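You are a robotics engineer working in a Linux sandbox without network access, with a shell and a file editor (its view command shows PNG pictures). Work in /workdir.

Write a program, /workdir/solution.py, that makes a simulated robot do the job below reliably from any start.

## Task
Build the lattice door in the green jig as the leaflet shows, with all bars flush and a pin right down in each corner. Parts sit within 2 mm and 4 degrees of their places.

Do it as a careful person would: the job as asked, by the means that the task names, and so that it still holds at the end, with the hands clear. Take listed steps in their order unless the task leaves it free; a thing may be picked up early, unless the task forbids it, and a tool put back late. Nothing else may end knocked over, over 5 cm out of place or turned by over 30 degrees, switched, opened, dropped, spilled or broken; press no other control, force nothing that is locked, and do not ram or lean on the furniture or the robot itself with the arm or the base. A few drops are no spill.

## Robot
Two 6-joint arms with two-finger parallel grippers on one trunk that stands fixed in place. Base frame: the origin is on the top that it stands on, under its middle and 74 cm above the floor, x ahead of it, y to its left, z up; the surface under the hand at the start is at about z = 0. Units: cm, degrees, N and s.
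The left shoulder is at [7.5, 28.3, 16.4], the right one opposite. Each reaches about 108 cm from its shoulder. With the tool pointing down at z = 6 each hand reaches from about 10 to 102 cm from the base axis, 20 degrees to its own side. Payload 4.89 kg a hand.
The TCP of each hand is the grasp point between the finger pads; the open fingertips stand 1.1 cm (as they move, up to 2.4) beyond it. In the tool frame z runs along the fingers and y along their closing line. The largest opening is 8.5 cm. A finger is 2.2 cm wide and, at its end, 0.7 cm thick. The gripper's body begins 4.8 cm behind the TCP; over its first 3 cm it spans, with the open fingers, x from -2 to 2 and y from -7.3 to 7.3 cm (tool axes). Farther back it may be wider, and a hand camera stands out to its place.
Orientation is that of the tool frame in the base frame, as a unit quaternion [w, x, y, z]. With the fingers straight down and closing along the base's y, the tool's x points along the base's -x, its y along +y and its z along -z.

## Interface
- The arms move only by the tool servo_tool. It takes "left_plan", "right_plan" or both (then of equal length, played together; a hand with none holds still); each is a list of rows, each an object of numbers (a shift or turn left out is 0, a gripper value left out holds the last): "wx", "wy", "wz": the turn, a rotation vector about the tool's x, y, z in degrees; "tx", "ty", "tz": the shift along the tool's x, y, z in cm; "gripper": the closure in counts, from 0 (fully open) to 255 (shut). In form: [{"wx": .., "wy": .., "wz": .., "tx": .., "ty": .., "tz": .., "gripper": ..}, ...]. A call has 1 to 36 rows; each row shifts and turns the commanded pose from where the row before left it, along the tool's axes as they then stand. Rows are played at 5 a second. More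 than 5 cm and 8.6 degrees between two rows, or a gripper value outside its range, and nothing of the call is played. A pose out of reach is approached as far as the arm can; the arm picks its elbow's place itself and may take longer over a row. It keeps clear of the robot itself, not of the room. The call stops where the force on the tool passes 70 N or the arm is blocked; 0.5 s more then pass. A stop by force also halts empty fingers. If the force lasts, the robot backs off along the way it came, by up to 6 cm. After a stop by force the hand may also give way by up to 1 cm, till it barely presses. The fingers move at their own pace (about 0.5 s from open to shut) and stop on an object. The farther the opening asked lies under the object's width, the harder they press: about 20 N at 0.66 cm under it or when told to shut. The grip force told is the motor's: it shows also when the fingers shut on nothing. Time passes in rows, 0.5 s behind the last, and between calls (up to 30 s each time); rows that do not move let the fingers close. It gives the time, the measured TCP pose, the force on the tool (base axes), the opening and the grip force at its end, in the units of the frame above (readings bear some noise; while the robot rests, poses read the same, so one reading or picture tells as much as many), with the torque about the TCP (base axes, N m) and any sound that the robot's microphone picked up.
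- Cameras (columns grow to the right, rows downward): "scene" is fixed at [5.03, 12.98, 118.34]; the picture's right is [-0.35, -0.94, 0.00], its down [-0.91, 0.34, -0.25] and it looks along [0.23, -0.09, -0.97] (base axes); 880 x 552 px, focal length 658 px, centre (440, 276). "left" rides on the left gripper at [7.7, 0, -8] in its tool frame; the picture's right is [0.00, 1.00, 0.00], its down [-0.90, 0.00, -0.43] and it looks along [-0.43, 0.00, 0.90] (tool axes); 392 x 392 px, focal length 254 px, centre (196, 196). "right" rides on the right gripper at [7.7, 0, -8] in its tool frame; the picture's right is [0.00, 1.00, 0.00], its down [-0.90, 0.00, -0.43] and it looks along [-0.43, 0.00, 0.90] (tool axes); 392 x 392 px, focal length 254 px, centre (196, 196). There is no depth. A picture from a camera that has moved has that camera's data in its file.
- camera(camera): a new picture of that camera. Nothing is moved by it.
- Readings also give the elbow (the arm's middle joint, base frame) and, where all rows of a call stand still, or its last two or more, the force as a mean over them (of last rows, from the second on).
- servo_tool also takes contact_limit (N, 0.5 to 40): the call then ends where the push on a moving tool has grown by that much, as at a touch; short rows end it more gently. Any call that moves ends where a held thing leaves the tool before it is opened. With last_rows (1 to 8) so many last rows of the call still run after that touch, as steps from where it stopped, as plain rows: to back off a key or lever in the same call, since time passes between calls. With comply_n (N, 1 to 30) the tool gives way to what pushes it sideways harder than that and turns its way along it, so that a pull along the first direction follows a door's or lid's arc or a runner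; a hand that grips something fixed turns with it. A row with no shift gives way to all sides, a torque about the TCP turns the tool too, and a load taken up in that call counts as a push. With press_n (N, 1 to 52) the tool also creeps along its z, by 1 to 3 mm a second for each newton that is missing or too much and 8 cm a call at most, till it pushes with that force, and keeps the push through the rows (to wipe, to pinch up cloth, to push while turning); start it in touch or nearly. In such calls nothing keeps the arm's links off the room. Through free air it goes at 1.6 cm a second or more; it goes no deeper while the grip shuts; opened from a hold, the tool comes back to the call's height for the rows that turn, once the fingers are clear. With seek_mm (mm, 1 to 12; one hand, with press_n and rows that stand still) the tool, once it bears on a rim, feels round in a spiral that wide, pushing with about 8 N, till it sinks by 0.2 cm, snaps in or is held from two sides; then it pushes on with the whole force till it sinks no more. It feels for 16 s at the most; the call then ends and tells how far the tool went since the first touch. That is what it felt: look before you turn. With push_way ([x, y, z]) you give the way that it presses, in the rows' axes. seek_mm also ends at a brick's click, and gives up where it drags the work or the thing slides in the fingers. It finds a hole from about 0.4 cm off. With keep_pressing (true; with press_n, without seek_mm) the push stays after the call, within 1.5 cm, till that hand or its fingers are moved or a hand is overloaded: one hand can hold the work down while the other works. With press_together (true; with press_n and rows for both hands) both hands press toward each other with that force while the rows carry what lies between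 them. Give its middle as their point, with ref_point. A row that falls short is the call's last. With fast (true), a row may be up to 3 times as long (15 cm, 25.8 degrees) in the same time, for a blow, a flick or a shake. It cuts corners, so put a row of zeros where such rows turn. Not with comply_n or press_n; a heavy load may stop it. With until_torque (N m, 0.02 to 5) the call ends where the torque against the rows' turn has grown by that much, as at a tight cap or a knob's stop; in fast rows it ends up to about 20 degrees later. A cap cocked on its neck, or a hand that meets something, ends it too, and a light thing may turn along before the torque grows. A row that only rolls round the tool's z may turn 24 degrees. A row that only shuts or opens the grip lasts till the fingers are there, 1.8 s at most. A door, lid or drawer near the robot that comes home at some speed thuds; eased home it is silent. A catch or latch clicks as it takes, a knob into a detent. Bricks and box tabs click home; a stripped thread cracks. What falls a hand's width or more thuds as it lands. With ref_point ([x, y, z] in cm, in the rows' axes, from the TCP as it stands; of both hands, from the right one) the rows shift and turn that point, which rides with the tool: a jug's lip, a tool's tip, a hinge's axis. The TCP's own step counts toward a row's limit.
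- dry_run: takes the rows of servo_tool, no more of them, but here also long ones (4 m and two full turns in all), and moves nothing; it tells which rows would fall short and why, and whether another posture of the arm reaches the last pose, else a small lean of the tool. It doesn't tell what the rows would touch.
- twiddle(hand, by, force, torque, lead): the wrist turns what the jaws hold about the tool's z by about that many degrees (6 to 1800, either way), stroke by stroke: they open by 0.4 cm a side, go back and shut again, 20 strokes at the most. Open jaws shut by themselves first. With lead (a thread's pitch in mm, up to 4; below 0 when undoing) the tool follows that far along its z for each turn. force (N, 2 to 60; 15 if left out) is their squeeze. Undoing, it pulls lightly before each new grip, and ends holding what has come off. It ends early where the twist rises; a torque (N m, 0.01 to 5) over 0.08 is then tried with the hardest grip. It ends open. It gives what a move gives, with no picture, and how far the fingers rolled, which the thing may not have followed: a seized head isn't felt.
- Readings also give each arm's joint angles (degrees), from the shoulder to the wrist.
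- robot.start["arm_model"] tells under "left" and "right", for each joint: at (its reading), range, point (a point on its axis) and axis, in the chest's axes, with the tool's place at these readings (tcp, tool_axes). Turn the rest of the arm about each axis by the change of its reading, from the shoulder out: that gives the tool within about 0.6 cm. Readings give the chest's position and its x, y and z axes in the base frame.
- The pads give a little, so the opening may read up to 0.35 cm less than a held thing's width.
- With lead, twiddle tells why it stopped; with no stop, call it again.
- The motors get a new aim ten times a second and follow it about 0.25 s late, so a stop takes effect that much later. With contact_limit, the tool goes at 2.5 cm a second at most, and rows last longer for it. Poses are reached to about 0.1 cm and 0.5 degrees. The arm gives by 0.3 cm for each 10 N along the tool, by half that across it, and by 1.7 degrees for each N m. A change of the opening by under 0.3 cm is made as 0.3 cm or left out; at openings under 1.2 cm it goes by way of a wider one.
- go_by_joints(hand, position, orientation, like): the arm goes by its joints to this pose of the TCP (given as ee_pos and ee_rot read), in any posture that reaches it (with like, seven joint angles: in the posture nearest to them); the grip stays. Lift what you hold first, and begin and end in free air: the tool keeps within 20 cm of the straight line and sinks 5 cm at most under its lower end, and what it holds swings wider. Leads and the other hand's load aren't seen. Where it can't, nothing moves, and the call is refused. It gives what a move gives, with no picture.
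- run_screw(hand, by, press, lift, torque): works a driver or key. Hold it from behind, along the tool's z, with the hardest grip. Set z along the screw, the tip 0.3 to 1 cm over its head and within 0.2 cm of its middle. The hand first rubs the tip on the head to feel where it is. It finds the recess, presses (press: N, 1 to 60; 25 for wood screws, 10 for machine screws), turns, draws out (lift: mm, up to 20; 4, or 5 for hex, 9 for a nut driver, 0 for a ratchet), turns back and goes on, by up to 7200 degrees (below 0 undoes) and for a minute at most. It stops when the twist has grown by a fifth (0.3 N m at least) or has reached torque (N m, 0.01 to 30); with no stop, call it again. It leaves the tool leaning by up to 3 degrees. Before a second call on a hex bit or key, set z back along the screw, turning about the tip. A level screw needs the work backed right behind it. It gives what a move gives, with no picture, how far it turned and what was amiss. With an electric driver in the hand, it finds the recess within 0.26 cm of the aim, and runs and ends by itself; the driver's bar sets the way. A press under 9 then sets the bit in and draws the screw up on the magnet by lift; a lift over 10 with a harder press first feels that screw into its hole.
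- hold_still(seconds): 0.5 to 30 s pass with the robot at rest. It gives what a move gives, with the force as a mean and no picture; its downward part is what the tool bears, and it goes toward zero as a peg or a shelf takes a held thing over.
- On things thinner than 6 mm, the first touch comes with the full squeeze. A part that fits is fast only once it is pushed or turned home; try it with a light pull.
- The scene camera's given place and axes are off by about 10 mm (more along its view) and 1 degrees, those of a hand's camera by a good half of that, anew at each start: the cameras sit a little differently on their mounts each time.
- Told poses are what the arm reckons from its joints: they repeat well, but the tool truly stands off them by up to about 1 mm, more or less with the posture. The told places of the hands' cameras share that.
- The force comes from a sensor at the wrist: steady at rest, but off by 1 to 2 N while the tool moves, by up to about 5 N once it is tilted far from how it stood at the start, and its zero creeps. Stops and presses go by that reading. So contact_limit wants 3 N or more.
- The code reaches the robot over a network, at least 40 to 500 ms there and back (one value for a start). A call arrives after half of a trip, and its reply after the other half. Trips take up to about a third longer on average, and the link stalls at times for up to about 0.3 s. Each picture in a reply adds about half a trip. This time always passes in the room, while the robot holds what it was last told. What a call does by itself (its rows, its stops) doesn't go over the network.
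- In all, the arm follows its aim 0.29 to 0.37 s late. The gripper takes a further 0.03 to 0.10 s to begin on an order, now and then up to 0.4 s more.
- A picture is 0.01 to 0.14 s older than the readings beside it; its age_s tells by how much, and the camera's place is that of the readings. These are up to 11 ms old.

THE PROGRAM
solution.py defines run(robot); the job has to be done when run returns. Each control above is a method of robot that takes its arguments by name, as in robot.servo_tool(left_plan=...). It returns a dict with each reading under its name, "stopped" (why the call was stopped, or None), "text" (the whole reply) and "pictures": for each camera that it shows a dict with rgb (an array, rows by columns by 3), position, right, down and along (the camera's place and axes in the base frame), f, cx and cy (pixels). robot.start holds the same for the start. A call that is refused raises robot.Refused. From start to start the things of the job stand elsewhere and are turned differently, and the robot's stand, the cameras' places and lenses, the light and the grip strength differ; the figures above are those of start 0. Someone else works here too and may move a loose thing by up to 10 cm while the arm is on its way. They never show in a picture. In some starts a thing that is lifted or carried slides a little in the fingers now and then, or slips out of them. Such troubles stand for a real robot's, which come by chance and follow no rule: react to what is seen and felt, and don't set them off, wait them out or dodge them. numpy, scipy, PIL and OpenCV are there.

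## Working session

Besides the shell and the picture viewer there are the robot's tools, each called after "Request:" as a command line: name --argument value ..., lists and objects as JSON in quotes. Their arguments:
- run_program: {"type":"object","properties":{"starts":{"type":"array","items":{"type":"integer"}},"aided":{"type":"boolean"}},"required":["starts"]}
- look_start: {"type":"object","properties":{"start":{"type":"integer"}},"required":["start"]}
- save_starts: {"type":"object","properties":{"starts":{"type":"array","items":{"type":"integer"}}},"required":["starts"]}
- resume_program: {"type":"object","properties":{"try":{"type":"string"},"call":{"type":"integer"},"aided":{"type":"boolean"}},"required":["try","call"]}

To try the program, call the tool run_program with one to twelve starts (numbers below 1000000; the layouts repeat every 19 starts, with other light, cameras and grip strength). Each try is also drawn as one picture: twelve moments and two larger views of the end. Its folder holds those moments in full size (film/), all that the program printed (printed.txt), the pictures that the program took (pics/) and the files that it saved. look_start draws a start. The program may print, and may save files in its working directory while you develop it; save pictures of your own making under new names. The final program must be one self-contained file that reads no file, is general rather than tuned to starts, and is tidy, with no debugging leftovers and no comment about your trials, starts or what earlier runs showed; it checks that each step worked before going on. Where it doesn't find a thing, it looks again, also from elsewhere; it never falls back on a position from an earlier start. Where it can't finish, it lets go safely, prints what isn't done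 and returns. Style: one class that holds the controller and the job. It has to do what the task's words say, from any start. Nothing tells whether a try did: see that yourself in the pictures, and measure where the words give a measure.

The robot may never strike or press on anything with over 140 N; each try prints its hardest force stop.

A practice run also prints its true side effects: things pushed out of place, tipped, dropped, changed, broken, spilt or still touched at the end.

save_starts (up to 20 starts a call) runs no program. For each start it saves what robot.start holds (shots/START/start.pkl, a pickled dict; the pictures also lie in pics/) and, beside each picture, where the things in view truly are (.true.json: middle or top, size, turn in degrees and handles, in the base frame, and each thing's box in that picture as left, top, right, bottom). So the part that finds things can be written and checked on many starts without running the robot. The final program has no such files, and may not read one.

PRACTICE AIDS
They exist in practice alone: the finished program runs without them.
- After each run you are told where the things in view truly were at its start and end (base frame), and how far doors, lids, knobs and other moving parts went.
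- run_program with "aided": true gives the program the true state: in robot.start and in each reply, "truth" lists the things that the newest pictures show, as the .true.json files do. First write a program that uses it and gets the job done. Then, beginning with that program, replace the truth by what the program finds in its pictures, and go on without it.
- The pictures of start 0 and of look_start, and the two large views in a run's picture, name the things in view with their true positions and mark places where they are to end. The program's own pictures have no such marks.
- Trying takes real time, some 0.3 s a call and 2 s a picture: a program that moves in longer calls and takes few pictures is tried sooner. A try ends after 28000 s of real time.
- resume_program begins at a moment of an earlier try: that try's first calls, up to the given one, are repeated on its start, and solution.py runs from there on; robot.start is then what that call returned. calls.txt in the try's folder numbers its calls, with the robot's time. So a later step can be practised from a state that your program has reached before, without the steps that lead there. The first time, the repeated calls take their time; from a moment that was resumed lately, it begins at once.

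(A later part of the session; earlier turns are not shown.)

```bash
cd /workdir && cat src/a_geometry.py src/b_vision.py
```

```text
"""Builds the lattice door in its jig: stiles, rails, pins, long bars, short bars.

Lengths are in cm and angles in degrees. A pose is a 4 x 4 matrix in the base frame.
All things are found with the hand cameras, which are first calibrated on the jig.
"""
from contextlib import suppress
from itertools import product
from types import SimpleNamespace as Record

import cv2
import numpy as np
from numpy.linalg import inv, norm
from scipy import ndimage
from scipy.spatial import cKDTree
from scipy.spatial.transform import Rotation


# ---------------------------------------------------------------- poses

def rigid(place, rotation):
    pose = np.eye(4)
    pose[:3, :3], pose[:3, 3] = rotation, place
    return pose


def frame(x=0, y=0, z=0, yaw=0, pitch=0, roll=0):
    turn = Rotation.from_euler('ZYX', [yaw, pitch, roll], degrees=True)
    return rigid((x, y, z), turn.as_matrix())


def pose_of(step):
    """The pose for six numbers: a shift and a rotation vector."""
    return rigid(step[:3], Rotation.from_rotvec(step[3:], degrees=True).as_matrix())


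def step_between(start, end):
    """The shift and rotation vector from one pose to another, in the first one's axes."""
    change = inv(start) @ end
    return np.r_[change[:3, 3], Rotation.from_matrix(change[:3, :3]).as_rotvec(degrees=True)]


def placed(pose, points):
    return np.asarray(points) @ pose[:3, :3].T + pose[:3, 3]


def raised(pose, height):
    return frame(z=height) @ pose


def yaw_of(pose):
    return np.degrees(np.arctan2(pose[1, 0], pose[0, 0]))


def wrapped(angle):
    return (angle + 180) % 360 - 180


def unit(vectors):
    return vectors / (norm(vectors, axis=-1, keepdims=True) + 1e-12)


# ---------------------------------------------------------------- shapes

def box(xs, ys, zs):
    return np.sort([xs, ys, zs], axis=1)


def solid(name, colour, blocks, cuts=(), holes=(), spacing=0.25):
    """A shape made of blocks less cuts, with points along its edges and round its holes."""
    boxes = np.round([*blocks, *cuts], 6)
    grid = [np.unique(boxes[:, axis]) for axis in range(3)]
    filled = np.zeros([len(lines) - 1 for lines in grid], bool)
    for number, bounds in enumerate(boxes):
        inside = tuple(slice(*np.searchsorted(grid[axis], bounds[axis])) for axis in range(3))
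        filled[inside] = number < len(blocks)

    edges = []
    for axes in ((0, 1, 2), (1, 2, 0), (2, 0, 1)):
        along, first, second = np.eye(3)[list(axes)]
        a, b, c = (grid[axis] for axis in axes)
        cells = np.pad(filled, 1).transpose(axes)[1:-1]
        for i, j, k in np.ndindex(len(a) - 1, len(b), len(c)):
            around = cells[i, j:j + 2, k:k + 2]
            if around.sum() % 2 == 0:
                continue
            sides = (1 - 2 * np.argwhere(around)[0]) * (around.sum() == 1)
            count = max(1, round((a[i + 1] - a[i]) / spacing))
            for t in a[i] + (np.arange(count) + 0.5) / count * (a[i + 1] - a[i]):
                point = t * along + b[j] * first + c[k] * second
                edges.append((point, along, sides[0] * first, sides[1] * second))
    for centre, angle in product(holes, np.arange(12) * np.pi / 6):
        spoke = np.array([np.cos(angle), np.sin(angle), 0])
        edges.append((centre + 0.42 * spoke, np.cross((0, 0, 1), spoke), np.zeros(3), np.zeros(3)))

    runs = []
    for j, k in np.ndindex(filled.shape[1:]):
        ends = np.flatnonzero(np.diff(np.pad(filled[:, j, k], 1))).reshape(-1, 2)
        runs += [box(grid[0][pair], grid[1][j:j + 2], grid[2][k:k + 2]) for pair in ends]
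    half = np.array([np.abs(lines).max() for lines in grid])
    return Record(name=name, colour=colour, half=half, edges=np.array(edges), boxes=np.array(runs))


def bar(name, colour, size, cuts, holes=()):
    """A bar along x. Its probes are lines on its faces that run into the cuts, with the faces' normals."""
    shape = solid(name, colour, [box(*[(-side / 2, side / 2) for side in size])], cuts, holes)
    probes = []
    for cut, (axis, across), side in product(cuts, ((1, 2), (2, 1)), (0, 1)):
        if abs(cut[axis, side]) > shape.half[axis] - 0.01:
            inner, outer = sorted(cut[0], key=abs)
            for offset in np.arange(cut[across, 0] + 0.2, cut[across, 1] - 0.15, 0.2):
                line = np.zeros((24, 3))
                line[:, 0] = inner + np.sign(outer - inner) * np.linspace(-0.4, 1.65, 24)
                line[:, axis], line[:, across] = cut[axis, side], offset
                probes.append((line, (2 * side - 1) * np.eye(3)[axis]))
    shape.probes, shape.probe_normals = map(np.array, zip(*probes))
    return shape


def slots(places, ys, zs):
    return [box((x - 0.625, x + 0.625), ys, zs) for x in places]


def inside(points, things):
    """Which points lie in one of the things."""
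    within = np.zeros(points.shape[:-1], bool)
    for shape, pose in things:
        local = placed(inv(pose), points)[..., None, :]
        within |= ((local > shape.boxes[..., 0]) & (local < shape.boxes[..., 1])).all(-1).any(-1)
    return within


def spine_of(shape):
    """Points along a part's middle line, as far from its ends as from its sides."""
    axis = np.argmax(shape.half)
    return np.outer(np.linspace(-1, 1, 9) * (shape.half[axis] - shape.half.min()), np.eye(3)[axis])


LONG_BAR_LINES, SHORT_BAR_LINES = (0, -3.8, 3.8), (-4.4, 4.4, -8.4, 8.4)
CORNERS = list(product((-1, 1), repeat=2))

JIG = solid('jig', 'green', [box((-17.2, 17.2), (-12.2, 12.2), (0, 1.2))] + [
    box(np.multiply(xs, u), np.multiply(ys, v), (1.2, top)) for u, v in CORNERS
    for xs, ys, top in (((15.03, 17), (6.4, 12), 2.6), ((11.2, 17), (10.03, 12), 2.6),
                        ((9.8, 11.8), (5.96, 7.36), 1.7))], spacing=0.5)
STILE = bar('stile', 'red', (30, 2.6, 1.8),
            slots(SHORT_BAR_LINES, (-1.3, -0.48), (-0.3, 0.9))
            + [box((12.37 * u, 15 * u), (-1.3, 1.3), (0, 0.9)) for u in (-1, 1)],
            [(13.7, 0, 0), (-13.7, 0, 0)])
RAIL = bar('rail', 'red', (20, 2.6, 1.8),
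           slots(LONG_BAR_LINES, (-1.3, -0.48), (-0.3, 0.9))
           + [box((7.37 * u, 10 * u), (-1.3, 1.3), (-0.9, 0)) for u in (-1, 1)],
           [(8.7, 0, 0.9), (-8.7, 0, 0.9)])
LONG_BAR = bar('long bar', 'wood', (26.4, 1.2, 1.2), slots(SHORT_BAR_LINES, (-0.6, 0.6), (0, 0.6)))
SHORT_BAR = bar('short bar', 'wood', (16.4, 1.2, 1.2), slots(LONG_BAR_LINES, (-0.6, 0.6), (-0.6, 0)))
PIN = Record(name='pin', colour='red', half=np.array([0.4, 0.4, 1.6]),
             boxes=np.array([box((-0.3, 0.3), (-0.3, 0.3), (-1.6, 1.6))]),
             rings=np.array([(r * np.cos(a), r * np.sin(a), z * u)
                             for r, z in ((0.4, 1.5), (0.3, 1.6)) for u in (-1, 1)
                             for a in np.arange(32) * np.pi / 16]))

# The leaflet's steps: each part with the pose of its middle in the jig's frame.
STEPS = ([(STILE, frame(0, 8.7, 2.1)), (STILE, frame(0, -8.7, 2.1, yaw=180))]
         + [(RAIL, frame(13.7 * u, 0, 2.1, yaw=-90 * u)) for u in (-1, 1)]
         + [(PIN, frame(13.7 * u, 8.7 * v, 2.8)) for u, v in CORNERS]
         + [(LONG_BAR, frame(0, y, 2.4)) for y in LONG_BAR_LINES]
         + [(SHORT_BAR, frame(x, 0, 2.4, yaw=90)) for x in SHORT_BAR_LINES])


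# ---------------------------------------------------------------- the robot's build

BASES = {'left': np.array([6., 42.]), 'right': np.array([6., -42.])}
SIDES = {'left': 1, 'right': -1}
OTHER = {'left': 'right', 'right': 'left'}
DOWN = frame(pitch=180)
CAMERA_MOUNT = frame(7.7, 0, -8, pitch=-25.48) @ frame(yaw=90)
WIDE_OPEN = 8.53
FINGER_HALF_WIDTH = 1.1


def tip_length(opening):
    """How far the fingertips stand beyond the TCP."""
    return np.interp(opening, (2.2, 3.1, 4.5, 6.5, 8.5), (2.38, 2.32, 2.14, 1.73, 1.06))


def corners_of(bounds):
    return np.array(list(product(*bounds)), float)


def wrist_of(hand, tools):
    """For tool poses, the wrist's distance from the arm's base axis and the arm's heading."""
    offset = tools[..., :2, 3] - 24.2 * tools[..., :2, 2] - BASES[hand]
    radius = norm(offset, axis=-1)
    swing = np.arcsin(np.minimum(13.3 / np.maximum(radius, 1e-6), 1))
    return radius, np.degrees(np.arctan2(offset[..., 1], offset[..., 0]) + SIDES[hand] * swing)


def shoulder_hull(hand, tool):
    """Points whose hull covers the arm's shoulder."""
    across = frame(*BASES[hand], yaw=wrist_of(hand, tool)[1] - 90 * SIDES[hand])
    ring = np.arange(8) * np.pi / 4
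    return placed(across, [(x, 6.5 * np.cos(a), 16.4 + 6.5 * np.sin(a)) for x in (-6, 20) for a in ring])


def gripper_hulls(opening):
    """Sets of points in the tool's frame whose hulls cover what the camera sees of the hand."""
    tip, inner = tip_length(opening), opening / 2
    hulls = [corners_of(((-2, 2.6), (-2.5, 2.5), (-6, -4.8)))]
    for side in (-1, 1):
        end = corners_of(((-1.1, 1.1), (inner, inner + 0.75), (tip,)))
        root = corners_of(((-1.2, 1.2), (inner, inner + 1.1), (tip - 3.7,)))
        knuckle = corners_of(((-2, 2), (inner - 0.3, inner + 3.4), (tip - 5.6, -5.5)))
        hulls += [np.r_[end, root] * (1, side, 1), np.r_[root, knuckle] * (1, side, 1)]
    return hulls


# ---------------------------------------------------------------- pictures

def ramp(values, low, high):
    return np.clip((values - low) / (high - low), 0, 1)


def chroma_of(rgb):
    """The logarithms of red over green and of green over blue."""
    return -np.diff(np.log(rgb + 4), axis=-1)


def colour_cast(rgb):
    """The chroma of the grey table, which fills most of a picture from high up."""
    chroma = chroma_of(cv2.blur(rgb, (5, 5)))[(rgb.mean(2) > 0.7 * np.median(rgb)) & (rgb.max(2) < 245)]
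    cast = np.zeros(2)
    for width in (0.4, 0.25, 0.15, 0.08, 0.05, 0.05):
        near = norm(chroma - cast, axis=1) < width
        if near.any():
            cast = np.median(chroma[near], axis=0)
    return cast


def colour_layers(rgb, cast):
    """The smoothed picture, and maps from 0 to 1 of the colours of the job's things.
    What is burnt out has no hue, but only wood and paper get so bright."""
    smooth = cv2.GaussianBlur(rgb, (0, 0), 0.6)
    red, yellow = np.moveaxis(chroma_of(smooth) - cast, -1, 0).astype(np.float32)
    burnt = ramp(smooth[..., 1], 236, 248)
    lit = ramp(smooth.max(2), 14, 28) * (1 - burnt)
    bright = ramp(smooth.max(2) / np.median(smooth.max(2)), 0.7, 1.1)
    wood = ramp(yellow, 0.06, 0.16) * ramp(yellow - red, 0, 0.05) * ramp(red, -0.12, -0.02) * bright
    return {'rgb': smooth,
            'white': ramp(smooth.min(2), 0, 255) * np.maximum(ramp(-np.hypot(red, yellow), -0.2, -0.12), burnt),
            'green': ramp(-red, 0.1, 0.3) * lit,
            'red': ramp(red, 0.11, 0.26) * ramp(red - yellow, -0.12, -0.02) * lit,
            'reddish': ramp(red, 0.05, 0.13) * ramp(red - yellow, -0.07, -0.01) * lit,
            'wood': np.minimum(wood + burnt, 1)}


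def pixels_of(shot, points):
    """Where points of the base frame show in a picture."""
    local = placed(inv(shot.camera), points)
    return shot.f * local[..., :2] / np.maximum(local[..., 2:], 0.1) + shot.centre


def on_plane(shot, pixels, height):
    """The points at a height that show at these pixels."""
    rays = np.c_[(pixels - shot.centre) / shot.f, np.ones(len(pixels))] @ shot.camera[:3, :3].T
    eye = shot.camera[:3, 3]
    return eye + rays * (height - eye[2]) / np.minimum(rays[:, 2:], -0.05)


def sample(image, pixels):
    order = np.moveaxis(pixels[..., ::-1], -1, 0)
    if image.ndim == 2:
        return ndimage.map_coordinates(image, order, order=1)
    return np.stack([ndimage.map_coordinates(plane, order, order=1) for plane in image.transpose(2, 0, 1)], -1)


def cover(mask, shot, points):
    """Paints the hull of those points that lie before the camera."""
    points = points[placed(inv(shot.camera), points)[:, 2] > 1]
    if len(points):
        cv2.fillConvexPoly(mask, cv2.convexHull(pixels_of(shot, points).round().astype(np.int32)), 1)


def free_view(shot, margin):
    """A map that is 1 where the robot does not cover the picture."""
    covered = np.zeros(shot.layers['rgb'].shape[:2], np.uint8)
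    for hull in gripper_hulls(shot.opening):
        cover(covered, shot, placed(shot.tool, hull))
    cover(covered, shot, shoulder_hull(shot.hand, shot.tool))
    covered[[0, -1]] = covered[:, [0, -1]] = 1
    return (cv2.distanceTransform(1 - covered, cv2.DIST_L2, 3) > margin).astype(np.float32)


def covered_by(shot, things, lowest=0):
    """A map that is 1 where these things show, as far as they lie above a height."""
    covered = np.zeros(shot.free.shape, np.uint8)
    for shape, pose in things:
        for bounds in shape.boxes:
            corners = placed(pose, corners_of(bounds))
            if corners[:, 2].max() > lowest:
                cover(covered, shot, np.maximum(corners, (-np.inf, -np.inf, lowest)))
    return covered


def singled_out(shots, shape, known):
    """Copies of the shots in which the shape's colour is left only to loose things. Their map
    'clear' is 0 where a known thing of that colour shows. Pins are darker than the frame's top
    and the table, and so thin that from afar only a tinge of their colour is left."""
    copies, square = [], np.ones((3, 3))
    alike = [(kind, pose) for kind, pose in known if kind.colour == shape.colour]
    for shot in shots:
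        colour, covered = shot.layers[shape.colour], covered_by(shot, alike)
        if shape.colour == 'wood':
            covered |= covered_by(shot, [thing for thing in known if thing[0] is JIG], 1.5)
        covered = cv2.dilate(covered, square, iterations=2 if shape is PIN else 1)
        if shape is PIN:
            tops = cv2.erode(covered_by(shot, [thing for thing in alike if thing[0] is not PIN], 2.9), square)
            tops &= 1 - cv2.dilate(covered_by(shot, [thing for thing in alike if thing[0] is PIN], 2.9), square)
            red = shot.layers['rgb'][..., 0]
            dark = ramp(-red / (cv2.morphologyEx(red, cv2.MORPH_CLOSE, np.ones((21, 21))) + 1), -0.85, -0.7)
            colour = np.where(tops, colour * dark, np.maximum(colour, shot.layers['reddish'] * dark))
            covered &= 1 - tops
        clear = shot.free * (1 - covered)
        layers = {**shot.layers, shape.colour: np.float32(colour * (1 - covered))}
        copies.append(Record(**{**vars(shot), 'layers': layers, 'clear': clear}))
    return copies


def hidden(points, eye, shape, pose):
    """Which points have the shape between them and the eye."""
    points, eye = placed(inv(pose), points), placed(inv(pose), eye)
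    rays = unit(eye - points)
    rays[np.abs(rays) < 1e-9] = 1e-9
    cuts = (shape.boxes[None] - points[:, None, :, None]) / rays[:, None, :, None]
    enter, leave = cuts.min(3).max(2), cuts.max(3).min(2)
    return (leave - np.maximum(enter, 0) > 0.01).any(1)


# ---------------------------------------------------------------- fitting shapes to pictures

def pin_outline(shot, pose):
    """Points on a pin's outline, with the outline's direction there."""
    pixels = pixels_of(shot, placed(pose, PIN.rings))
    hull = cv2.convexHull(pixels.astype(np.float32), returnPoints=False)[:, 0]
    starts, ends = PIN.rings[hull], PIN.rings[np.roll(hull, -1)]
    counts = np.maximum(1, norm(ends - starts, axis=1) // 0.1).astype(int)
    points = [a + (b - a) * (k + 0.5) / n for a, b, n in zip(starts, ends, counts) for k in range(n)]
    return np.array(points), np.repeat(unit(ends - starts), counts, axis=0)


def visible_edges(shot, shape, pose, outline_only, others):
    """The shape's edge points in view, the edges' directions, and their pixels and normals in the picture."""
    eye = shot.camera[:3, 3]
    if shape is PIN:
        points, ways = pin_outline(shot, pose)
    else:
        points, ways, first, second = shape.edges.transpose(1, 0, 2)
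        sight = placed(inv(pose), eye) - points
        keep = (sight * first).sum(1) * (sight * second).sum(1) < 0 if outline_only else slice(None)
        points, ways = points[keep], ways[keep]
        others = [(shape, pose), *others]
    pixels = pixels_of(shot, placed(pose, points))
    keep = sample(shot.free, pixels) > 0.5
    for other in others:
        keep[keep] = ~hidden(placed(pose, points[keep]), eye, *other)
    points, ways, pixels = points[keep], ways[keep], pixels[keep]
    along = unit(pixels_of(shot, placed(pose, points + 0.01 * ways)) - pixels)
    normals = along[:, ::-1] * (1, -1)
    if outline_only or shape is PIN:
        return points, ways, pixels, normals
    i, j = cKDTree(pixels).query_pairs(4.2, output_type='ndarray').T
    across = np.abs(((pixels[i] - pixels[j]) * normals[i]).sum(1))
    blurred = (across > 0.3) & (across < 3) & (np.abs((along[i] * along[j]).sum(1)) > 0.9)
    keep = ~np.isin(np.arange(len(points)), np.r_[i[blurred], j[blurred]])
    return points[keep], ways[keep], pixels[keep], normals[keep]


def nearest_edges(image, pixels, normals, reach):
    """For each pixel, the offset along its normal to the likeliest edge, and that edge's contrast."""
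    offsets = np.arange(-reach - 1.5, reach + 1.6, 0.5)
    if not len(pixels):
        return np.zeros(0), np.zeros(0)
    lines = pixels[:, None] + offsets[:, None] * normals[:, None]
    along = (normals[:, ::-1] * (1, -1))[:, None]
    profiles = np.mean([cv2.remap(image, (lines + k * along).astype(np.float32), None, cv2.INTER_LANCZOS4,
                                  borderMode=cv2.BORDER_REPLICATE) for k in (-1, 0, 1)], axis=0)
    slopes = norm(np.atleast_3d(profiles[:, 4:] - profiles[:, :-4]), axis=2)
    before, here, after = slopes[:, :-2], slopes[:, 1:-1], slopes[:, 2:]
    peaks = here * ((here >= before) & (here > after))
    best = np.arange(len(pixels)), np.argmax(peaks * np.exp(-(offsets[3:-3] / reach) ** 2), axis=1)
    bend = np.minimum(before[best] - 2 * here[best] + after[best], -1e-6)
    return offsets[3:-3][best[1]] + np.clip(0.25 * (before[best] - after[best]) / bend, -0.5, 0.5), peaks[best]


def edge_errors(shot, shape, pose, layer, reach, others):
    """How far the picture's edges lie off the shape's (px), their weights, and how the shape's
    edges move with a step of the shape and with a step of the camera."""
    points, _, pixels, normals = visible_edges(shot, shape, pose, layer != 'rgb', others)
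    offsets, contrast = nearest_edges(shot.layers[layer], pixels, normals, reach)
    weights = ramp(contrast, 6, 40) if layer == 'rgb' else ramp(contrast, 0.15, 0.5)
    view = inv(shot.camera) @ pose
    seen = placed(view, points)
    slope = np.c_[normals, -(normals * seen[:, :2]).sum(1) / seen[:, 2]] * shot.f / seen[:, 2:]
    own = slope @ view[:3, :3]
    by_shape = np.c_[own, np.radians(np.cross(points, own))]
    by_camera = -np.c_[slope, np.radians(np.cross(seen, slope))]
    return offsets, weights, np.c_[by_shape, by_camera]


def fit(shots, shape, guess, spread, stages, others=(), mount_spread=None):
    """The pose near the guess that lays the shape's edges on those of the pictures.

    The spread tells how far each of the pose's six numbers may be off, in the shape's axes. A stage
    is a layer and a reach in pixels. With mount_spread the shots' cameras are corrected, too.
    """
    pose = guess
    stiffness = 1 / np.r_[spread, mount_spread or ()] ** 2
    for layer, reach in stages:
        parts = [edge_errors(shot, shape, pose, layer, reach, others) for shot in shots]
        offsets, weights, slopes = (np.concatenate(part) for part in zip(*parts))
        slopes = slopes[:, :len(stiffness)]
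        so_far = np.r_[step_between(guess, pose), step_between(shots[0].tool @ CAMERA_MOUNT, shots[0].camera)]
        change = np.zeros(len(stiffness))
        for scale in np.geomspace(reach, max(reach / 4, 0.4), 6):
            trust = weights / (1 + ((offsets - slopes @ change) / scale) ** 2) ** 2
            change = np.linalg.solve(slopes.T * trust @ slopes + np.diag(stiffness),
                                     slopes.T * trust @ offsets - stiffness * so_far[:len(stiffness)])
        pose = pose @ pose_of(change[:6])
        for shot in shots if mount_spread else ():
            shot.camera = shot.camera @ pose_of(change[6:])
    return pose


def agreement(shots, shape, pose, others=()):
    """For the shape's edge points in view, from 0 to 1, whether the pictures show an edge there:
    those of its lengthwise edges, and those of the crosswise edges in each half."""
    found, groups, axis = [], [], np.argmax(shape.half)
    for shot in shots:
        points, ways, pixels, normals = visible_edges(shot, shape, pose, False, others)
        offsets, contrast = nearest_edges(shot.layers['rgb'], pixels, normals, 1.5)
        found += list(ramp(contrast, 5, 12) * ramp(-np.abs(offsets), -1.2, -0.6))
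        groups += list((np.abs(ways[:, axis]) < 0.7) * (1 + (points[:, axis] > 0)))
    return [np.array(found)[np.array(groups) == group] for group in range(3)]


def score_of(shots, shape, pose, others=(), unseen=0.5):
    """The share of the shape's edges in view that the pictures bear out; for a bar, in the worst group."""
    groups = agreement(shots, shape, pose, others)
    found = np.concatenate(groups)
    shares = [group.mean() if len(group) > 2 else unseen for group in groups if shape is not PIN]
    return min([found.sum() / max(len(found), 40), *shares])


def cuts_seen(shot, shape, pose, others):
    """How much a picture speaks for a bar's notches and laps being where the pose has them."""
    eye, lines = shot.camera[:3, 3], placed(pose, shape.probes)
    pixels = pixels_of(shot, lines)
    facing = (unit(eye - lines[:, 12]) * (shape.probe_normals @ pose[:3, :3].T)).sum(1)
    keep = (facing > 0.3) & (sample(shot.free, pixels).min(1) > 0.5)
    for other in others:
        keep[keep] = ~hidden(lines[keep, 0], eye, *other)
    colours = sample(shot.layers['rgb'], pixels[keep])
    steps = norm(colours[:, 3:] - colours[:, :-3], axis=2).max(1) / (colours[:, :3].mean((1, 2)) + 20)
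    return 0.2 * facing[keep] ** 3 @ (ramp(steps, 0.15, 0.45) - 0.5)


def merit_of(shots, shape, pose, others=()):
    """What speaks for a bar's pose: its cuts, and the share of its lengthwise edges that are seen."""
    lengthwise = agreement(shots, shape, pose, others)[0]
    return sum(cuts_seen(shot, shape, pose, others) for shot in shots) + 3 * lengthwise.sum() / max(len(lengthwise), 20)


def coarse_to_fine(shape, reach):
    """Stages for a fit that begins up to so many pixels off."""
    coarse = [(shape.colour, r) for r in (24, 24, 12, 12, 6, 6, 4) if r <= reach]
    return coarse + [('rgb', r) for r in (3, 2, 1.5, 1.5)]
```

```bash
cd /workdir && cat src/c_find.py src/d_motion.py
```

```text
# ---------------------------------------------------------------- finding things

CELL = 0.2


def ground_grid(middle, radius, height, yaw=0):
    steps = np.arange(-radius, radius + CELL / 2, CELL)
    cells = np.stack(np.broadcast_arrays(steps[:, None], steps[None], 0.), -1)
    return placed(frame(middle[0], middle[1], height, yaw), cells)


def top_view(shots, colour, cells):
    """For each cell, from -1 to 1, whether the pictures show the colour there; 0 if none shows it."""
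    total, weight = np.zeros(cells.shape[:2]), np.full(cells.shape[:2], 1e-9)
    for shot in shots:
        pixels = pixels_of(shot, cells).astype(np.float32)
        steepness = unit(shot.camera[:3, 3] - cells)[..., 2]
        share = cv2.remap(shot.clear, pixels, None, cv2.INTER_NEAREST) * steepness ** 6
        total += share * (2 * cv2.remap(shot.layers[colour], pixels, None, cv2.INTER_LINEAR) - 1)
        weight += share
    return (total / weight).astype(np.float32)


def find_jig(shots):
    """The rough pose of the green plate, or None."""
    cells = ground_grid((35, 0), 55, 1.2)
    green = cv2.morphologyEx(np.uint8(top_view(shots, 'green', cells) > 0), cv2.MORPH_OPEN, np.ones((7, 7)))
    labels, count = ndimage.label(green)
    for label in range(1, count + 1):
        (x, y), sides, angle = cv2.minAreaRect(cells[labels == label][:, :2].astype(np.float32))
        if np.abs(np.sort(sides)[::-1] - 2 * JIG.half[:2]).max() < 2.5:
            return frame(x, y, yaw=(angle + 90 * (sides[1] > sides[0])) % 180)
    return None


def find_leaflet(shots, jig):
    """The frame in the middle of the white leaflet's lower edge, beyond the jig; or None."""
    best, leaflet = 0.25, None
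    for yaw in range(-16, 17, 2):
        cells = placed(frame(jig[0, 3], jig[1, 3], yaw=yaw), np.stack(np.broadcast_arrays(
            np.arange(13, 36, 0.5)[:, None], np.arange(-45, 45, 1.), 0.), -1))
        votes, seen = np.zeros((2, len(cells) - 3, cells.shape[1]))
        for shot in shots:
            pixels = pixels_of(shot, cells)
            white, free = sample(shot.layers['white'], pixels), sample(shot.free, pixels)
            counted = free[3:] * free[:-3] * (white[:-3] > 0.15)
            votes += counted * (2 * ramp(white[3:] / (white[:-3] + 0.01), 1.05, 1.2) - 1)
            seen += counted
        score = ndimage.uniform_filter(votes / np.maximum(seen, 1), (3, 42), mode='constant')
        row, column = np.unravel_index(score.argmax(), score.shape)
        if score.max() > best:
            best, leaflet = score.max(), frame(*cells[row + 1, column, :2], yaw=yaw)
    return leaflet


def find_bars(shots, shape, middle, radius):
    """Rough poses of bars of this shape round a place, with scores, the likeliest first."""
    cells = ground_grid(middle, radius + shape.half[0], 2 * shape.half[2])
    view = top_view(shots, shape.colour, cells)
    size, centre = len(view), (len(view) - 1) / 2
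    length, width = (2 * np.round(shape.half[:2] / CELL - 0.51).astype(int) + 1).tolist()
    best, best_yaw = np.full(view.shape, -1, np.float32), np.zeros(view.shape)
    for yaw in np.arange(-90, 90, 2):
        turn = cv2.getRotationMatrix2D((centre, centre), -float(yaw), 1)
        turned = cv2.warpAffine(view, turn, (size, size))
        strips, stubs = (cv2.blur(np.maximum(turned, 0), sides) for sides in ((3, length), (width, 11)))
        beside = sum(np.roll(strips, u * (width // 2 + 3), 1) for u in (-1, 1))
        beyond = sum(np.roll(stubs, u * (length // 2 + 12), 0) for u in (-1, 1))
        score = cv2.blur(turned, (width, length)) - 0.4 * beside - 0.15 * beyond
        score = cv2.warpAffine(score, turn, (size, size), flags=cv2.WARP_INVERSE_MAP | cv2.INTER_LINEAR)
        best_yaw[score > best] = yaw
        best = np.maximum(best, score)
    found = []
    while best.max() > 0.15 and len(found) < 10:
        at = np.unravel_index(best.argmax(), best.shape)
        pose = frame(*cells[at][:2], shape.half[2], best_yaw[at])
        found.append((best[at], pose))
        along, across, _ = np.abs(np.moveaxis(placed(inv(pose), cells), -1, 0))
        alike = np.abs(wrapped(2 * (best_yaw - best_yaw[at]))) < 30
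        best[alike & (along < 2 * shape.half[0] - 3) & (across < shape.half[1] + 0.5 + along / 12)] = -1
        best[np.hypot(along, across) < 1] = -1
    return found


def find_pins(shots, middle, radius):
    """Rough poses of pins round a place, with scores, the likeliest first."""
    spots = []
    for shot in shots:
        labels, _ = ndimage.label(cv2.blur(shot.layers['red'] * shot.clear, (3, 3)) > 0.55)
        for pixels in ndimage.value_indices(labels, ignore_value=0).values():
            place = on_plane(shot, np.mean(pixels, axis=1)[None, ::-1], 2)[0]
            area = len(pixels[0]) * (placed(inv(shot.camera), place)[2] / shot.f) ** 2
            if 0.12 < area < 6 and len(pixels[0]) > 5 and norm(place[:2] - middle) < radius:
                spots.append(place)
    found = []
    for spot in spots:
        cells = ground_grid(spot, 1.6, 0)
        scores = cv2.blur(np.dstack([top_view(shots, 'red', cells + (0, 0, z)) for z in (0.4, 1.6, 2.6, 3.5)]), (3, 3))
        row, column, _ = np.unravel_index(scores.argmax(), scores.shape)
        found.append(((scores.max() + 1) / 2, frame(*cells[row, column, :2], PIN.half[2])))
    distinct = []
    for score, pose in sorted(found, key=lambda pair: -pair[0]):
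        if all(norm(pose[:2, 3] - other[:2, 3]) > 2 for _, other in distinct):
            distinct.append((score, pose))
    return distinct


def find_parts(shots, shape, middle, radius):
    return find_pins(shots, middle, radius) if shape is PIN else find_bars(shots, shape, middle, radius)


def mismatch(shape, first, second):
    """How much two poses of a part differ as seen from above, as a length."""
    turn = 0 if shape is PIN else abs(wrapped(2 * (yaw_of(first) - yaw_of(second)))) / 2
    return norm(first[:2, 3] - second[:2, 3]) + turn / 4


def rolled(spread, roll):
    """A spread as it reads in the axes of a bar that is rolled by a multiple of 90 degrees."""
    return np.take(spread, (0, 2, 1, 3, 5, 4)) if roll % 180 else spread


def fit_any_face(shots, shape, guess, spread, reach, others=(), on_table=False):
    """The pose of a bar near a guess, on whichever face and end for end."""
    poses = []
    for roll, turn in product((0, 90, 180, 270), (0, 180)):
        start = guess @ frame(yaw=turn, roll=roll)
        if on_table:
            start[2, 3] = shape.half[1 if roll % 180 else 2]
        poses.append(fit(shots, shape, start, rolled(spread, roll), coarse_to_fine(shape, reach), others))
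    return max(poses, key=lambda pose: merit_of(shots, shape, pose, others))


def resting_bar(shots, shape, rough, known):
    """The pose of a bar that lies flat on the table near a rough pose."""
    guesses = [frame(*rough[:3, 3], yaw_of(rough)) @ frame(x=shift) for shift in (-0.45, 0, 0.45)]
    poses = [fit_any_face(shots, shape, guess, (1, 1, 0.003, 0.03, 0.03, 2), 6, known, on_table=True)
             for guess in guesses]
    return max(poses, key=lambda pose: merit_of(shots, shape, pose, known) + 2 * score_of(shots, shape, pose, known))


def held_bar(shot, shape, guess):
    """The pose of a bar in the fingers, where it may have slid down or tipped about their closing line.
    One that has hardly tipped cannot have slid lengthwise."""
    def share(pose):
        found = np.concatenate(agreement([shot], shape, pose))
        return found.sum() / max(len(found), 40)

    roll = 90 * (abs(guess[:3, 2] @ shot.tool[:3, 1]) > 0.7)
    pads = shot.tool @ frame(z=tip_length(0) - 0.5)
    starts = [raised(pads @ frame(pitch=pitch) @ inv(pads) @ guess, -drop)
              for drop, pitch in product((0, 0.7), range(-28, 29, 4))]
    slid = max((fit([shot], shape, start, rolled((0.1, 0.1, 0.4, 0.1, 3, 0.5), roll), coarse_to_fine(shape, 12))
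                for start in starts), key=share)
    if slid[:3, 0] @ guess[:3, 0] > np.cos(np.radians(6)):
        start = slid @ frame(x=(inv(slid) @ pads - inv(guess) @ pads)[0, 3])
        slid = fit([shot], shape, start, rolled((0.005, 0.1, 0.4, 0.1, 3, 0.5), roll), coarse_to_fine(shape, 6))
    firm = fit([shot], shape, guess, rolled((0.03, 0.1, 0.01, 0.1, 0.05, 0.5), roll), coarse_to_fine(shape, 6))
    return slid if share(slid) > share(firm) + 0.12 else firm


def propped_bar(shots, shape, rough, known):
    """The pose of a bar that lies on other things, from views of different sides."""
    ends = pixels_of(shots[0], placed(rough, np.outer((-1, 1), (shape.half[0], 0, 0)) + (0, 0, shape.half[2])))
    levels = [on_plane(shots[0], ends, height) for height in np.arange(0.6, 7, 0.3)]
    pairs = np.array([(first[0], second[1]) for first, second in product(levels, repeat=2)])
    lines = np.linspace(pairs[:, 0], pairs[:, 1], 40, axis=1)
    shown = np.mean([top_view([shot], shape.colour, lines) for shot in shots[1:]], axis=(0, 2))
    start, end = pairs[shown >= shown.max() - 0.03].mean(0)
    x, y, z = unit(end - start)
    guess = frame(*(start + end) / 2, np.degrees(np.arctan2(y, x)), -np.degrees(np.arcsin(z)))
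    return fit_any_face(shots, shape, guess, (1, 0.5, 0.5, 10, 3, 3), 12, known)


def pin_pose(middle, axis):
    """A pin's pose with its z along the axis, pointing up, and its y level."""
    x, y, z = unit(axis) * np.copysign(1, axis[2])
    return frame(*middle, np.degrees(np.arctan2(y, x)), np.degrees(np.arccos(min(z, 1))))


def resting_pin(shots, rough, known):
    """The pose of a pin near a rough pose, from views of different sides; or None."""
    steps = np.arange(-3, 3.01, 0.12)
    voxels = np.stack(np.meshgrid(steps, steps, steps[4:] + 2.6, indexing='ij'), -1) + (*rough[:2, 3], 0)
    red = np.min([sample(shot.layers['red'] * shot.clear, pixels_of(shot, voxels)) for shot in shots], axis=0) > 0.4
    red[red] = ~inside(voxels[red], known)
    labels, _ = ndimage.label(red)
    clouds = [voxels[labels == label] for label in np.flatnonzero(np.bincount(labels.ravel()) > 150) if label]
    scored = []
    for cloud in sorted(clouds, key=len)[-3:]:
        middle = cloud.mean(0)
        axis = np.linalg.svd(cloud - middle, full_matrices=False)[2][0]
        level = min((0.4, 1.6, 3, 3.4), key=lambda height: abs(height - middle[2]))
        guesses = [(0.12, frame(*middle[:2], z), (0.5, 0.5, 0.02, 0.1, 0.1, 0.01)) for z in (1.6, 2, 2.8)]
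        guesses += [(0.08, pin_pose((*middle[:2], level), axis * (1, 1, 0.001)), (0.02, 0.5, 0.5, 15, 0.1, 0.01)),
                    (0, pin_pose(middle, axis), (0.5, 0.5, 0.5, 15, 15, 0.01))]
        for bonus, guess, spread in guesses:
            pose = fit(shots, PIN, guess, spread, coarse_to_fine(PIN, 6), known)
            pose = pin_pose(pose[:3, 3], pose[:3, 2])
            away = norm(pose[:2, 3] - rough[:2, 3])
            scored.append((score_of(shots, PIN, pose, known) + bonus - away / 20, pose))
    return max(scored, key=lambda pair: pair[0])[1] if scored else None


# ---------------------------------------------------------------- planning moves

def unwound(hand, tool):
    """A tool pose as its place, its yaw as the wrist's joint has to reach it, and its lean."""
    *_, z, w = Rotation.from_matrix((tool @ DOWN)[:3, :3]).as_quat()
    heading = wrist_of(hand, tool)[1]
    yaw = heading + wrapped(np.degrees(2 * np.arctan2(z, w)) - heading)
    lean = step_between(frame(yaw=yaw), tool @ DOWN)[3:5]
    return np.r_[tool[:3, 3], yaw, lean]


def wound(states):
    """The tool poses for rows of such six numbers."""
    turns = (Rotation.from_euler('z', states[:, 3:4], degrees=True)
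             * Rotation.from_rotvec(np.c_[states[:, 4:], np.zeros(len(states))], degrees=True))
    tools = np.tile(np.eye(4), (len(states), 1, 1))
    tools[:, :3, :3], tools[:, :3, 3] = turns.as_matrix(), states[:, :3]
    return tools @ DOWN


def path_through(states, stride=4.0, turn=8.0):
    """Tool poses, one for each row, from the first state on through the others."""
    dense = []
    for start, end in zip(states, states[1:]):
        change = end - start
        count = int(np.ceil(max(norm(change[:3]) / stride, norm(change[3:]) / turn, 1e-3)))
        dense += list(np.linspace(start, end, count + 1)[1:])
    return wound(np.array(dense))


def rows_for(start, tools):
    steps = [step_between(a, b) for a, b in zip([start, *tools], tools)]
    return [dict(zip(('tx', 'ty', 'tz', 'wx', 'wy', 'wz'), step.tolist())) for step in steps]


def hand_balls(opening, camera=2.3):
    """Balls (x, y, z, radius) in the tool's frame that stand for the hand; the first four are the fingertips."""
    side, tip = opening / 2, tip_length(opening)
    pairs = [(0.9, side + 0.3, tip - 0.2, 0.2), (-0.9, side + 0.3, tip - 0.2, 0.2), (0, side + 1.2, -3, 1.7),
             (0, max(side + 1.3, 3.8), -6.5, 2.3), (8, 1, -9.5, camera)]
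    trunk = [(0, 0, z, radius) for z, radius in ((-11, 5.2), (-15, 4.3), (-19, 4.3), (-24, 4.3))]
    return np.array([(x, u * y, z, radius) for x, y, z, radius in pairs for u in (-1, 1)] + trunk)


def balls_of(opening, load):
    """Balls in the tool's frame that stand for the hand and what it holds."""
    if load is None:
        return hand_balls(opening)
    middles = placed(load.held, spine_of(load.shape))
    return np.r_[hand_balls(opening), np.c_[middles, np.full(len(middles), load.shape.half.min())]]


def gap_to_rod(points, start, end, radius):
    start, way = np.asarray(start), np.subtract(end, start)
    share = np.clip(((points - start) * way).sum(-1) / (way * way).sum(-1), 0, 1)
    return norm(points - start - share[..., None] * way, axis=-1) - radius


def gap_to_stand(points):
    """Distances from points to the arms' bases and the camera mast."""
    rods = [((*base, 0), (*base, 17), 7) for base in BASES.values()]
    rods += [((0, 0, 0), (0, 0, 8), 4.5), ((-11, 0, 12), (5.5, 0, 12), 3), ((0, -2.7, 11), (-16, -2.7, 78), 2)]
    return np.min([gap_to_rod(points, *rod) for rod in rods], axis=0)


def slack(hand, tools, opening):
    """For each tool pose, how far the arm is from folding up, stretching out or being held off the robot."""
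    radius, heading = wrist_of(hand, tools)
    ahead = np.c_[np.cos(np.radians(heading)), np.sin(np.radians(heading))]
    tcp, fingers = tools[:, :3, 3], tools[:, :3, 2]
    wrist = tcp - 24.2 * fingers
    link = 10 * unit(np.c_[-fingers[:, 2], (fingers[:, :2] * ahead).sum(1)])
    forearm = np.c_[np.sqrt(np.maximum(radius ** 2 - 13.3 ** 2, 0)), wrist[:, 2]] - link
    span = norm(forearm - (0, 16.4), axis=1)

    balls = hand_balls(opening, camera=0.9)
    points = carried(tools, balls)
    shoulder = np.c_[BASES[hand] + 13.3 * SIDES[hand] * ahead[:, ::-1] * (1, -1), np.full(len(tools), 16.4)]
    body = np.min([norm(points - shoulder[:, None], axis=2) - 8.8]
                  + [gap_to_rod(points, (*base, 0), (*base, 15.6), 9.4) for base in BASES.values()], axis=0)
    axis, mirror = np.linspace(tcp, wrist, 5), np.array([1, -SIDES[hand], 1])
    parked = [gap_to_rod(axis, mirror * (7.2, 28, 16), mirror * (7.2, 28, 58), 14).min(0),
              gap_to_rod(axis, mirror * (51, 33, 58), mirror * (51, 33, 82), 12).min(0)]
    return np.min([span - 15.15, 81 - span, forearm[:, 1] - 9, (body - balls[:, 3]).min(1), *parked], axis=0)


def gap_to_leaflet(leaflet, points):
    """Distances from points to the leaning leaflet, whose frame lies in the middle of its lower edge."""
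    back, side, up = np.moveaxis(placed(inv(leaflet), points), -1, 0)
    return np.max([0.5 * up - 0.866 * back, np.abs(side) - 21, up - 26.5], axis=0)


def carried(tools, points):
    """Points of the tool's frame in the base frame, a row for each tool pose."""
    return np.einsum('nij,mj->nmi', tools[:, :3, :3], points[:, :3]) + tools[:, None, :3, 3]


def lowest(tools, balls):
    return (carried(tools, balls)[..., 2] - balls[:, 3]).min(1)


def room(hand, tools, opening, load, leaflet):
    """For each tool pose, how much room is left round the hand and its load, and within the arm's reach."""
    balls = balls_of(opening, load)
    points = carried(tools, balls)
    gaps = np.minimum(gap_to_stand(points), gap_to_leaflet(leaflet, points)) - balls[:, 3]
    return np.minimum(gaps.min(1), slack(hand, tools, opening))


def route(hand, start, goal, caution, room_at):
    """The tool poses of the way from start to goal that is best in time and, with some caution, in room."""
    first, last = unwound(hand, start), unwound(hand, goal)
    ways = [[first, last]]
    for x, y, shares in product(range(16, 57, 8), range(-72, 73, 8), ((0, 0), (0, 1), (0.5, 0.5), (1, 1))):
        ways.append([first, *(np.r_[x, y, (first + share * (last - first))[2:]] for share in shares), last])

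    def duration(way):
        changes = np.diff(way, axis=0)
        return np.hypot(norm(changes[:, :3], axis=1) / 4, norm(changes[:, 3:], axis=1) / 8).sum()

    ends = room_at(np.array([start, goal])).min()
    best_cost, best_way = np.inf, None
    for way in sorted(ways, key=duration):
        if duration(way) > best_cost:
            break
        rooms = room_at(path_through(way, 2, 5))
        cost = (duration(way) + 100 * max(min(1.5, ends - 0.2) - rooms.min(), 0)
                + caution * (np.maximum(5 - rooms, 0) ** 2).sum())
        if cost < best_cost:
            best_cost, best_way = cost, way
    return path_through(best_way)


def view_pose(target, distance, yaw, pitch):
    """The tool pose from which the camera has the target in the middle of its picture."""
    return frame(*target, yaw, pitch) @ DOWN @ rigid(-placed(CAMERA_MOUNT, (0, 0, distance)), np.eye(3))


def twist_of(hand, tools):
    """How far the wrist's last joint is turned."""
    upright = tools @ DOWN
    yaws = np.arctan2(upright[..., 1, 0] - upright[..., 0, 1], upright[..., 0, 0] + upright[..., 1, 1])
    return wrapped(np.degrees(yaws) - wrist_of(hand, tools)[1])


def awkwardness(hand, tools, opening, leaflet):
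    """For each tool pose, a cost that grows as room gets tight, the wrist nears its stop or the hand lies flat."""
    tight = np.maximum(2 - room(hand, tools, opening, None, leaflet), 0)
    tight += np.maximum(3.7 - lowest(tools, hand_balls(opening)[4:]), 0)
    twist = np.abs(twist_of(hand, tools))
    return tight + tight ** 2 + twist / 150 + np.maximum(twist - 165, 0) * 5 + 100 * (tools[:, 2, 2] > -0.55)


# ---------------------------------------------------------------- grasps

def pinch(x, height, yaw, pitch):
    """The tool's pose in a part's frame, with the fingertips at x toward the camera and at a height."""
    return frame(yaw=yaw) @ frame(-x, 0, height, pitch=pitch) @ DOWN @ frame(z=-tip_length(0))


def corner_drop(pitch):
    return FINGER_HALF_WIDTH * abs(np.sin(np.radians(pitch)))


def bar_grasps(shape):
    """Ways to hold a bar by any face, each with its cost.
    Unless the face is its top, room is left for a second hand."""
    steps = np.r_[0, 1.9, 4, 5.9, np.arange(8, shape.half[0], 2)]
    for roll, x, pitch, yaw in product((0, 90, 180, 270), np.unique([steps, -steps]),
                                       (0, 10, -10, 24, -24, 36, -36), (0, 180)):
        height = 0.2 - shape.half[1 if roll % 180 else 2] + corner_drop(pitch)
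        cost = abs(abs(x) - 4 * (roll != 0)) / 2 + abs(pitch) / 10 + 3 * (roll == 180)
        yield cost, frame(roll=roll) @ pinch(x, height, yaw, pitch)


def pin_grasps():
    """Ways to hold a pin by either end, or across its middle or end to end as it lies, each with its cost."""
    choices = [(0, 0.45, pitch) for pitch in (0, 12, 24, 36, 48)]
    choices += [(0, 0.1, 48), (0, -0.1, 48), (0, -0.3, 48), (0.25, 0.3, 36), (0.5, 0.3, 48)]
    for (x, height, pitch), u, yaw, end in product(choices, (1, -1), range(0, 360, 15), (0, 180)):
        if pitch or u == 1:
            yield pitch / 10 + 2 * x + 4 * (0.45 - height), frame(roll=end) @ pinch(-u * x, height, yaw, u * pitch)
    for x, yaw in product((0, 0.8, -0.8), (0, 90, 180, 270)):
        yield abs(x), frame(pitch=-90) @ pinch(x, -0.25, yaw, 0)


def width_in(shape, grasp):
    """How wide a part is between the fingers."""
    return 2 * shape.half[np.argmax(np.abs(grasp[:3, 1]))]


def can_seat(shape, grasp):
    """Whether a part held like this can go into its place. A short bar's fingers go between the long bars."""
    if shape is PIN:
        return abs(grasp[2, 2]) > 0.5
    along = abs(placed(grasp, (0, 0, tip_length(0)))[0])
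    if shape is SHORT_BAR:
        return grasp[2, 2] < -0.98 and min(abs(along - 1.9), abs(along - 5.9)) < 0.35
    return grasp[2, 2] < -0.7 and along < min(shape.half[0] - 5.3, 8.5)


def by_its_top(grasp):
    """Whether a bar is held from the face that has to be up."""
    return grasp[2, 2] < -abs(grasp[1, 2])


def grasps_of(shape):
    """All ways to hold a part, as the tool's poses in its frame, with their costs and widths."""
    costs, grasps = map(np.array, zip(*(pin_grasps() if shape is PIN else bar_grasps(shape))))
    costs = costs + [0 if can_seat(shape, grasp) else 10 for grasp in grasps]
    return grasps, costs, np.array([width_in(shape, grasp) for grasp in grasps])


def equal_places(shape, place):
    """The poses of a part that fill its place equally well."""
    count = 24 if shape is PIN else 2 if shape.colour == 'wood' else 1
    ends = (0, 180) if shape is PIN else (0,)
    return np.array([place @ frame(yaw=360 * k / count, roll=end) for k in range(count) for end in ends])


def finger_points(opening):
    """Points in the tool's frame that fill the ends of the open fingers."""
    return np.array([(x, side * (opening / 2 + share * thickness), tip_length(opening) - height)
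                     for height, thickness in ((0, 0.85), (1, 0.85), (1.7, 1.4), (2.4, 1.75), (3, 2.1))
                     for x, side, share in product(np.linspace(-1.2, 1.2, 5), (-1, 1), (0.05, 0.5, 1))])


def obstruction(tools, opening, shots, known):
    """For each tool pose, a cost that grows as the open fingers meet the table, known things or seen ones."""
    fingers = carried(tools, finger_points(opening))
    blocked = inside(fingers, known)
    for colour, top in (('red', 1.8), ('wood', 1.2), ('red', 3), ('wood', 2)):
        spots = fingers * (1, 1, 0) + (0, 0, top)
        shown = np.min([top_view([shot], colour, spots) for shot in shots], axis=0) > 0
        blocked |= shown & (fingers[..., 2] < top + 0.1) & (top < 2 or len(shots) > 1)
    return 0.8 * blocked.sum(1) + 100 * np.maximum(0.05 - fingers[..., 2].min(1), 0)


def meeting_pose(giver, own, other):
    """The pose in which a bar is passed on: pointing ahead, each hand's grasp leaning to its own side."""
    first, second = (unit(-grasp[:3, 2] * (0, 1, 1)) for grasp in (own, other))
    up, left = unit(first + second), SIDES[giver] * unit(first - second)
    return rigid((33, 0, 9), [np.cross(left, up), left, up])


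def wiggle(radius, swing, rounds):
    """Offsets that feel round a place in growing circles while swinging about the vertical."""
    count = 6 * rounds
    angles, sizes = np.arange(1, count + 1) * 2 * np.pi / 6.4, np.linspace(0.5, 1, count)
    return [frame(s * radius * np.cos(a), s * radius * np.sin(a), yaw=s * swing * np.sin(0.62 * a))
            for a, s in zip(angles, sizes)] + [np.eye(4)]


def grip(opening):
    """A row that sets the fingers to an opening."""
    return {'gripper': round(255 * (1 - min(opening / WIDE_OPEN, 1)))}


def standoff(tool, least=3):
    """The pose, back along the fingers, from which a grasp is approached."""
    return tool @ frame(z=-max(least, (4.8 - lowest(tool[None], hand_balls(0))[0]) / max(-tool[2, 2], 0.5)))
```

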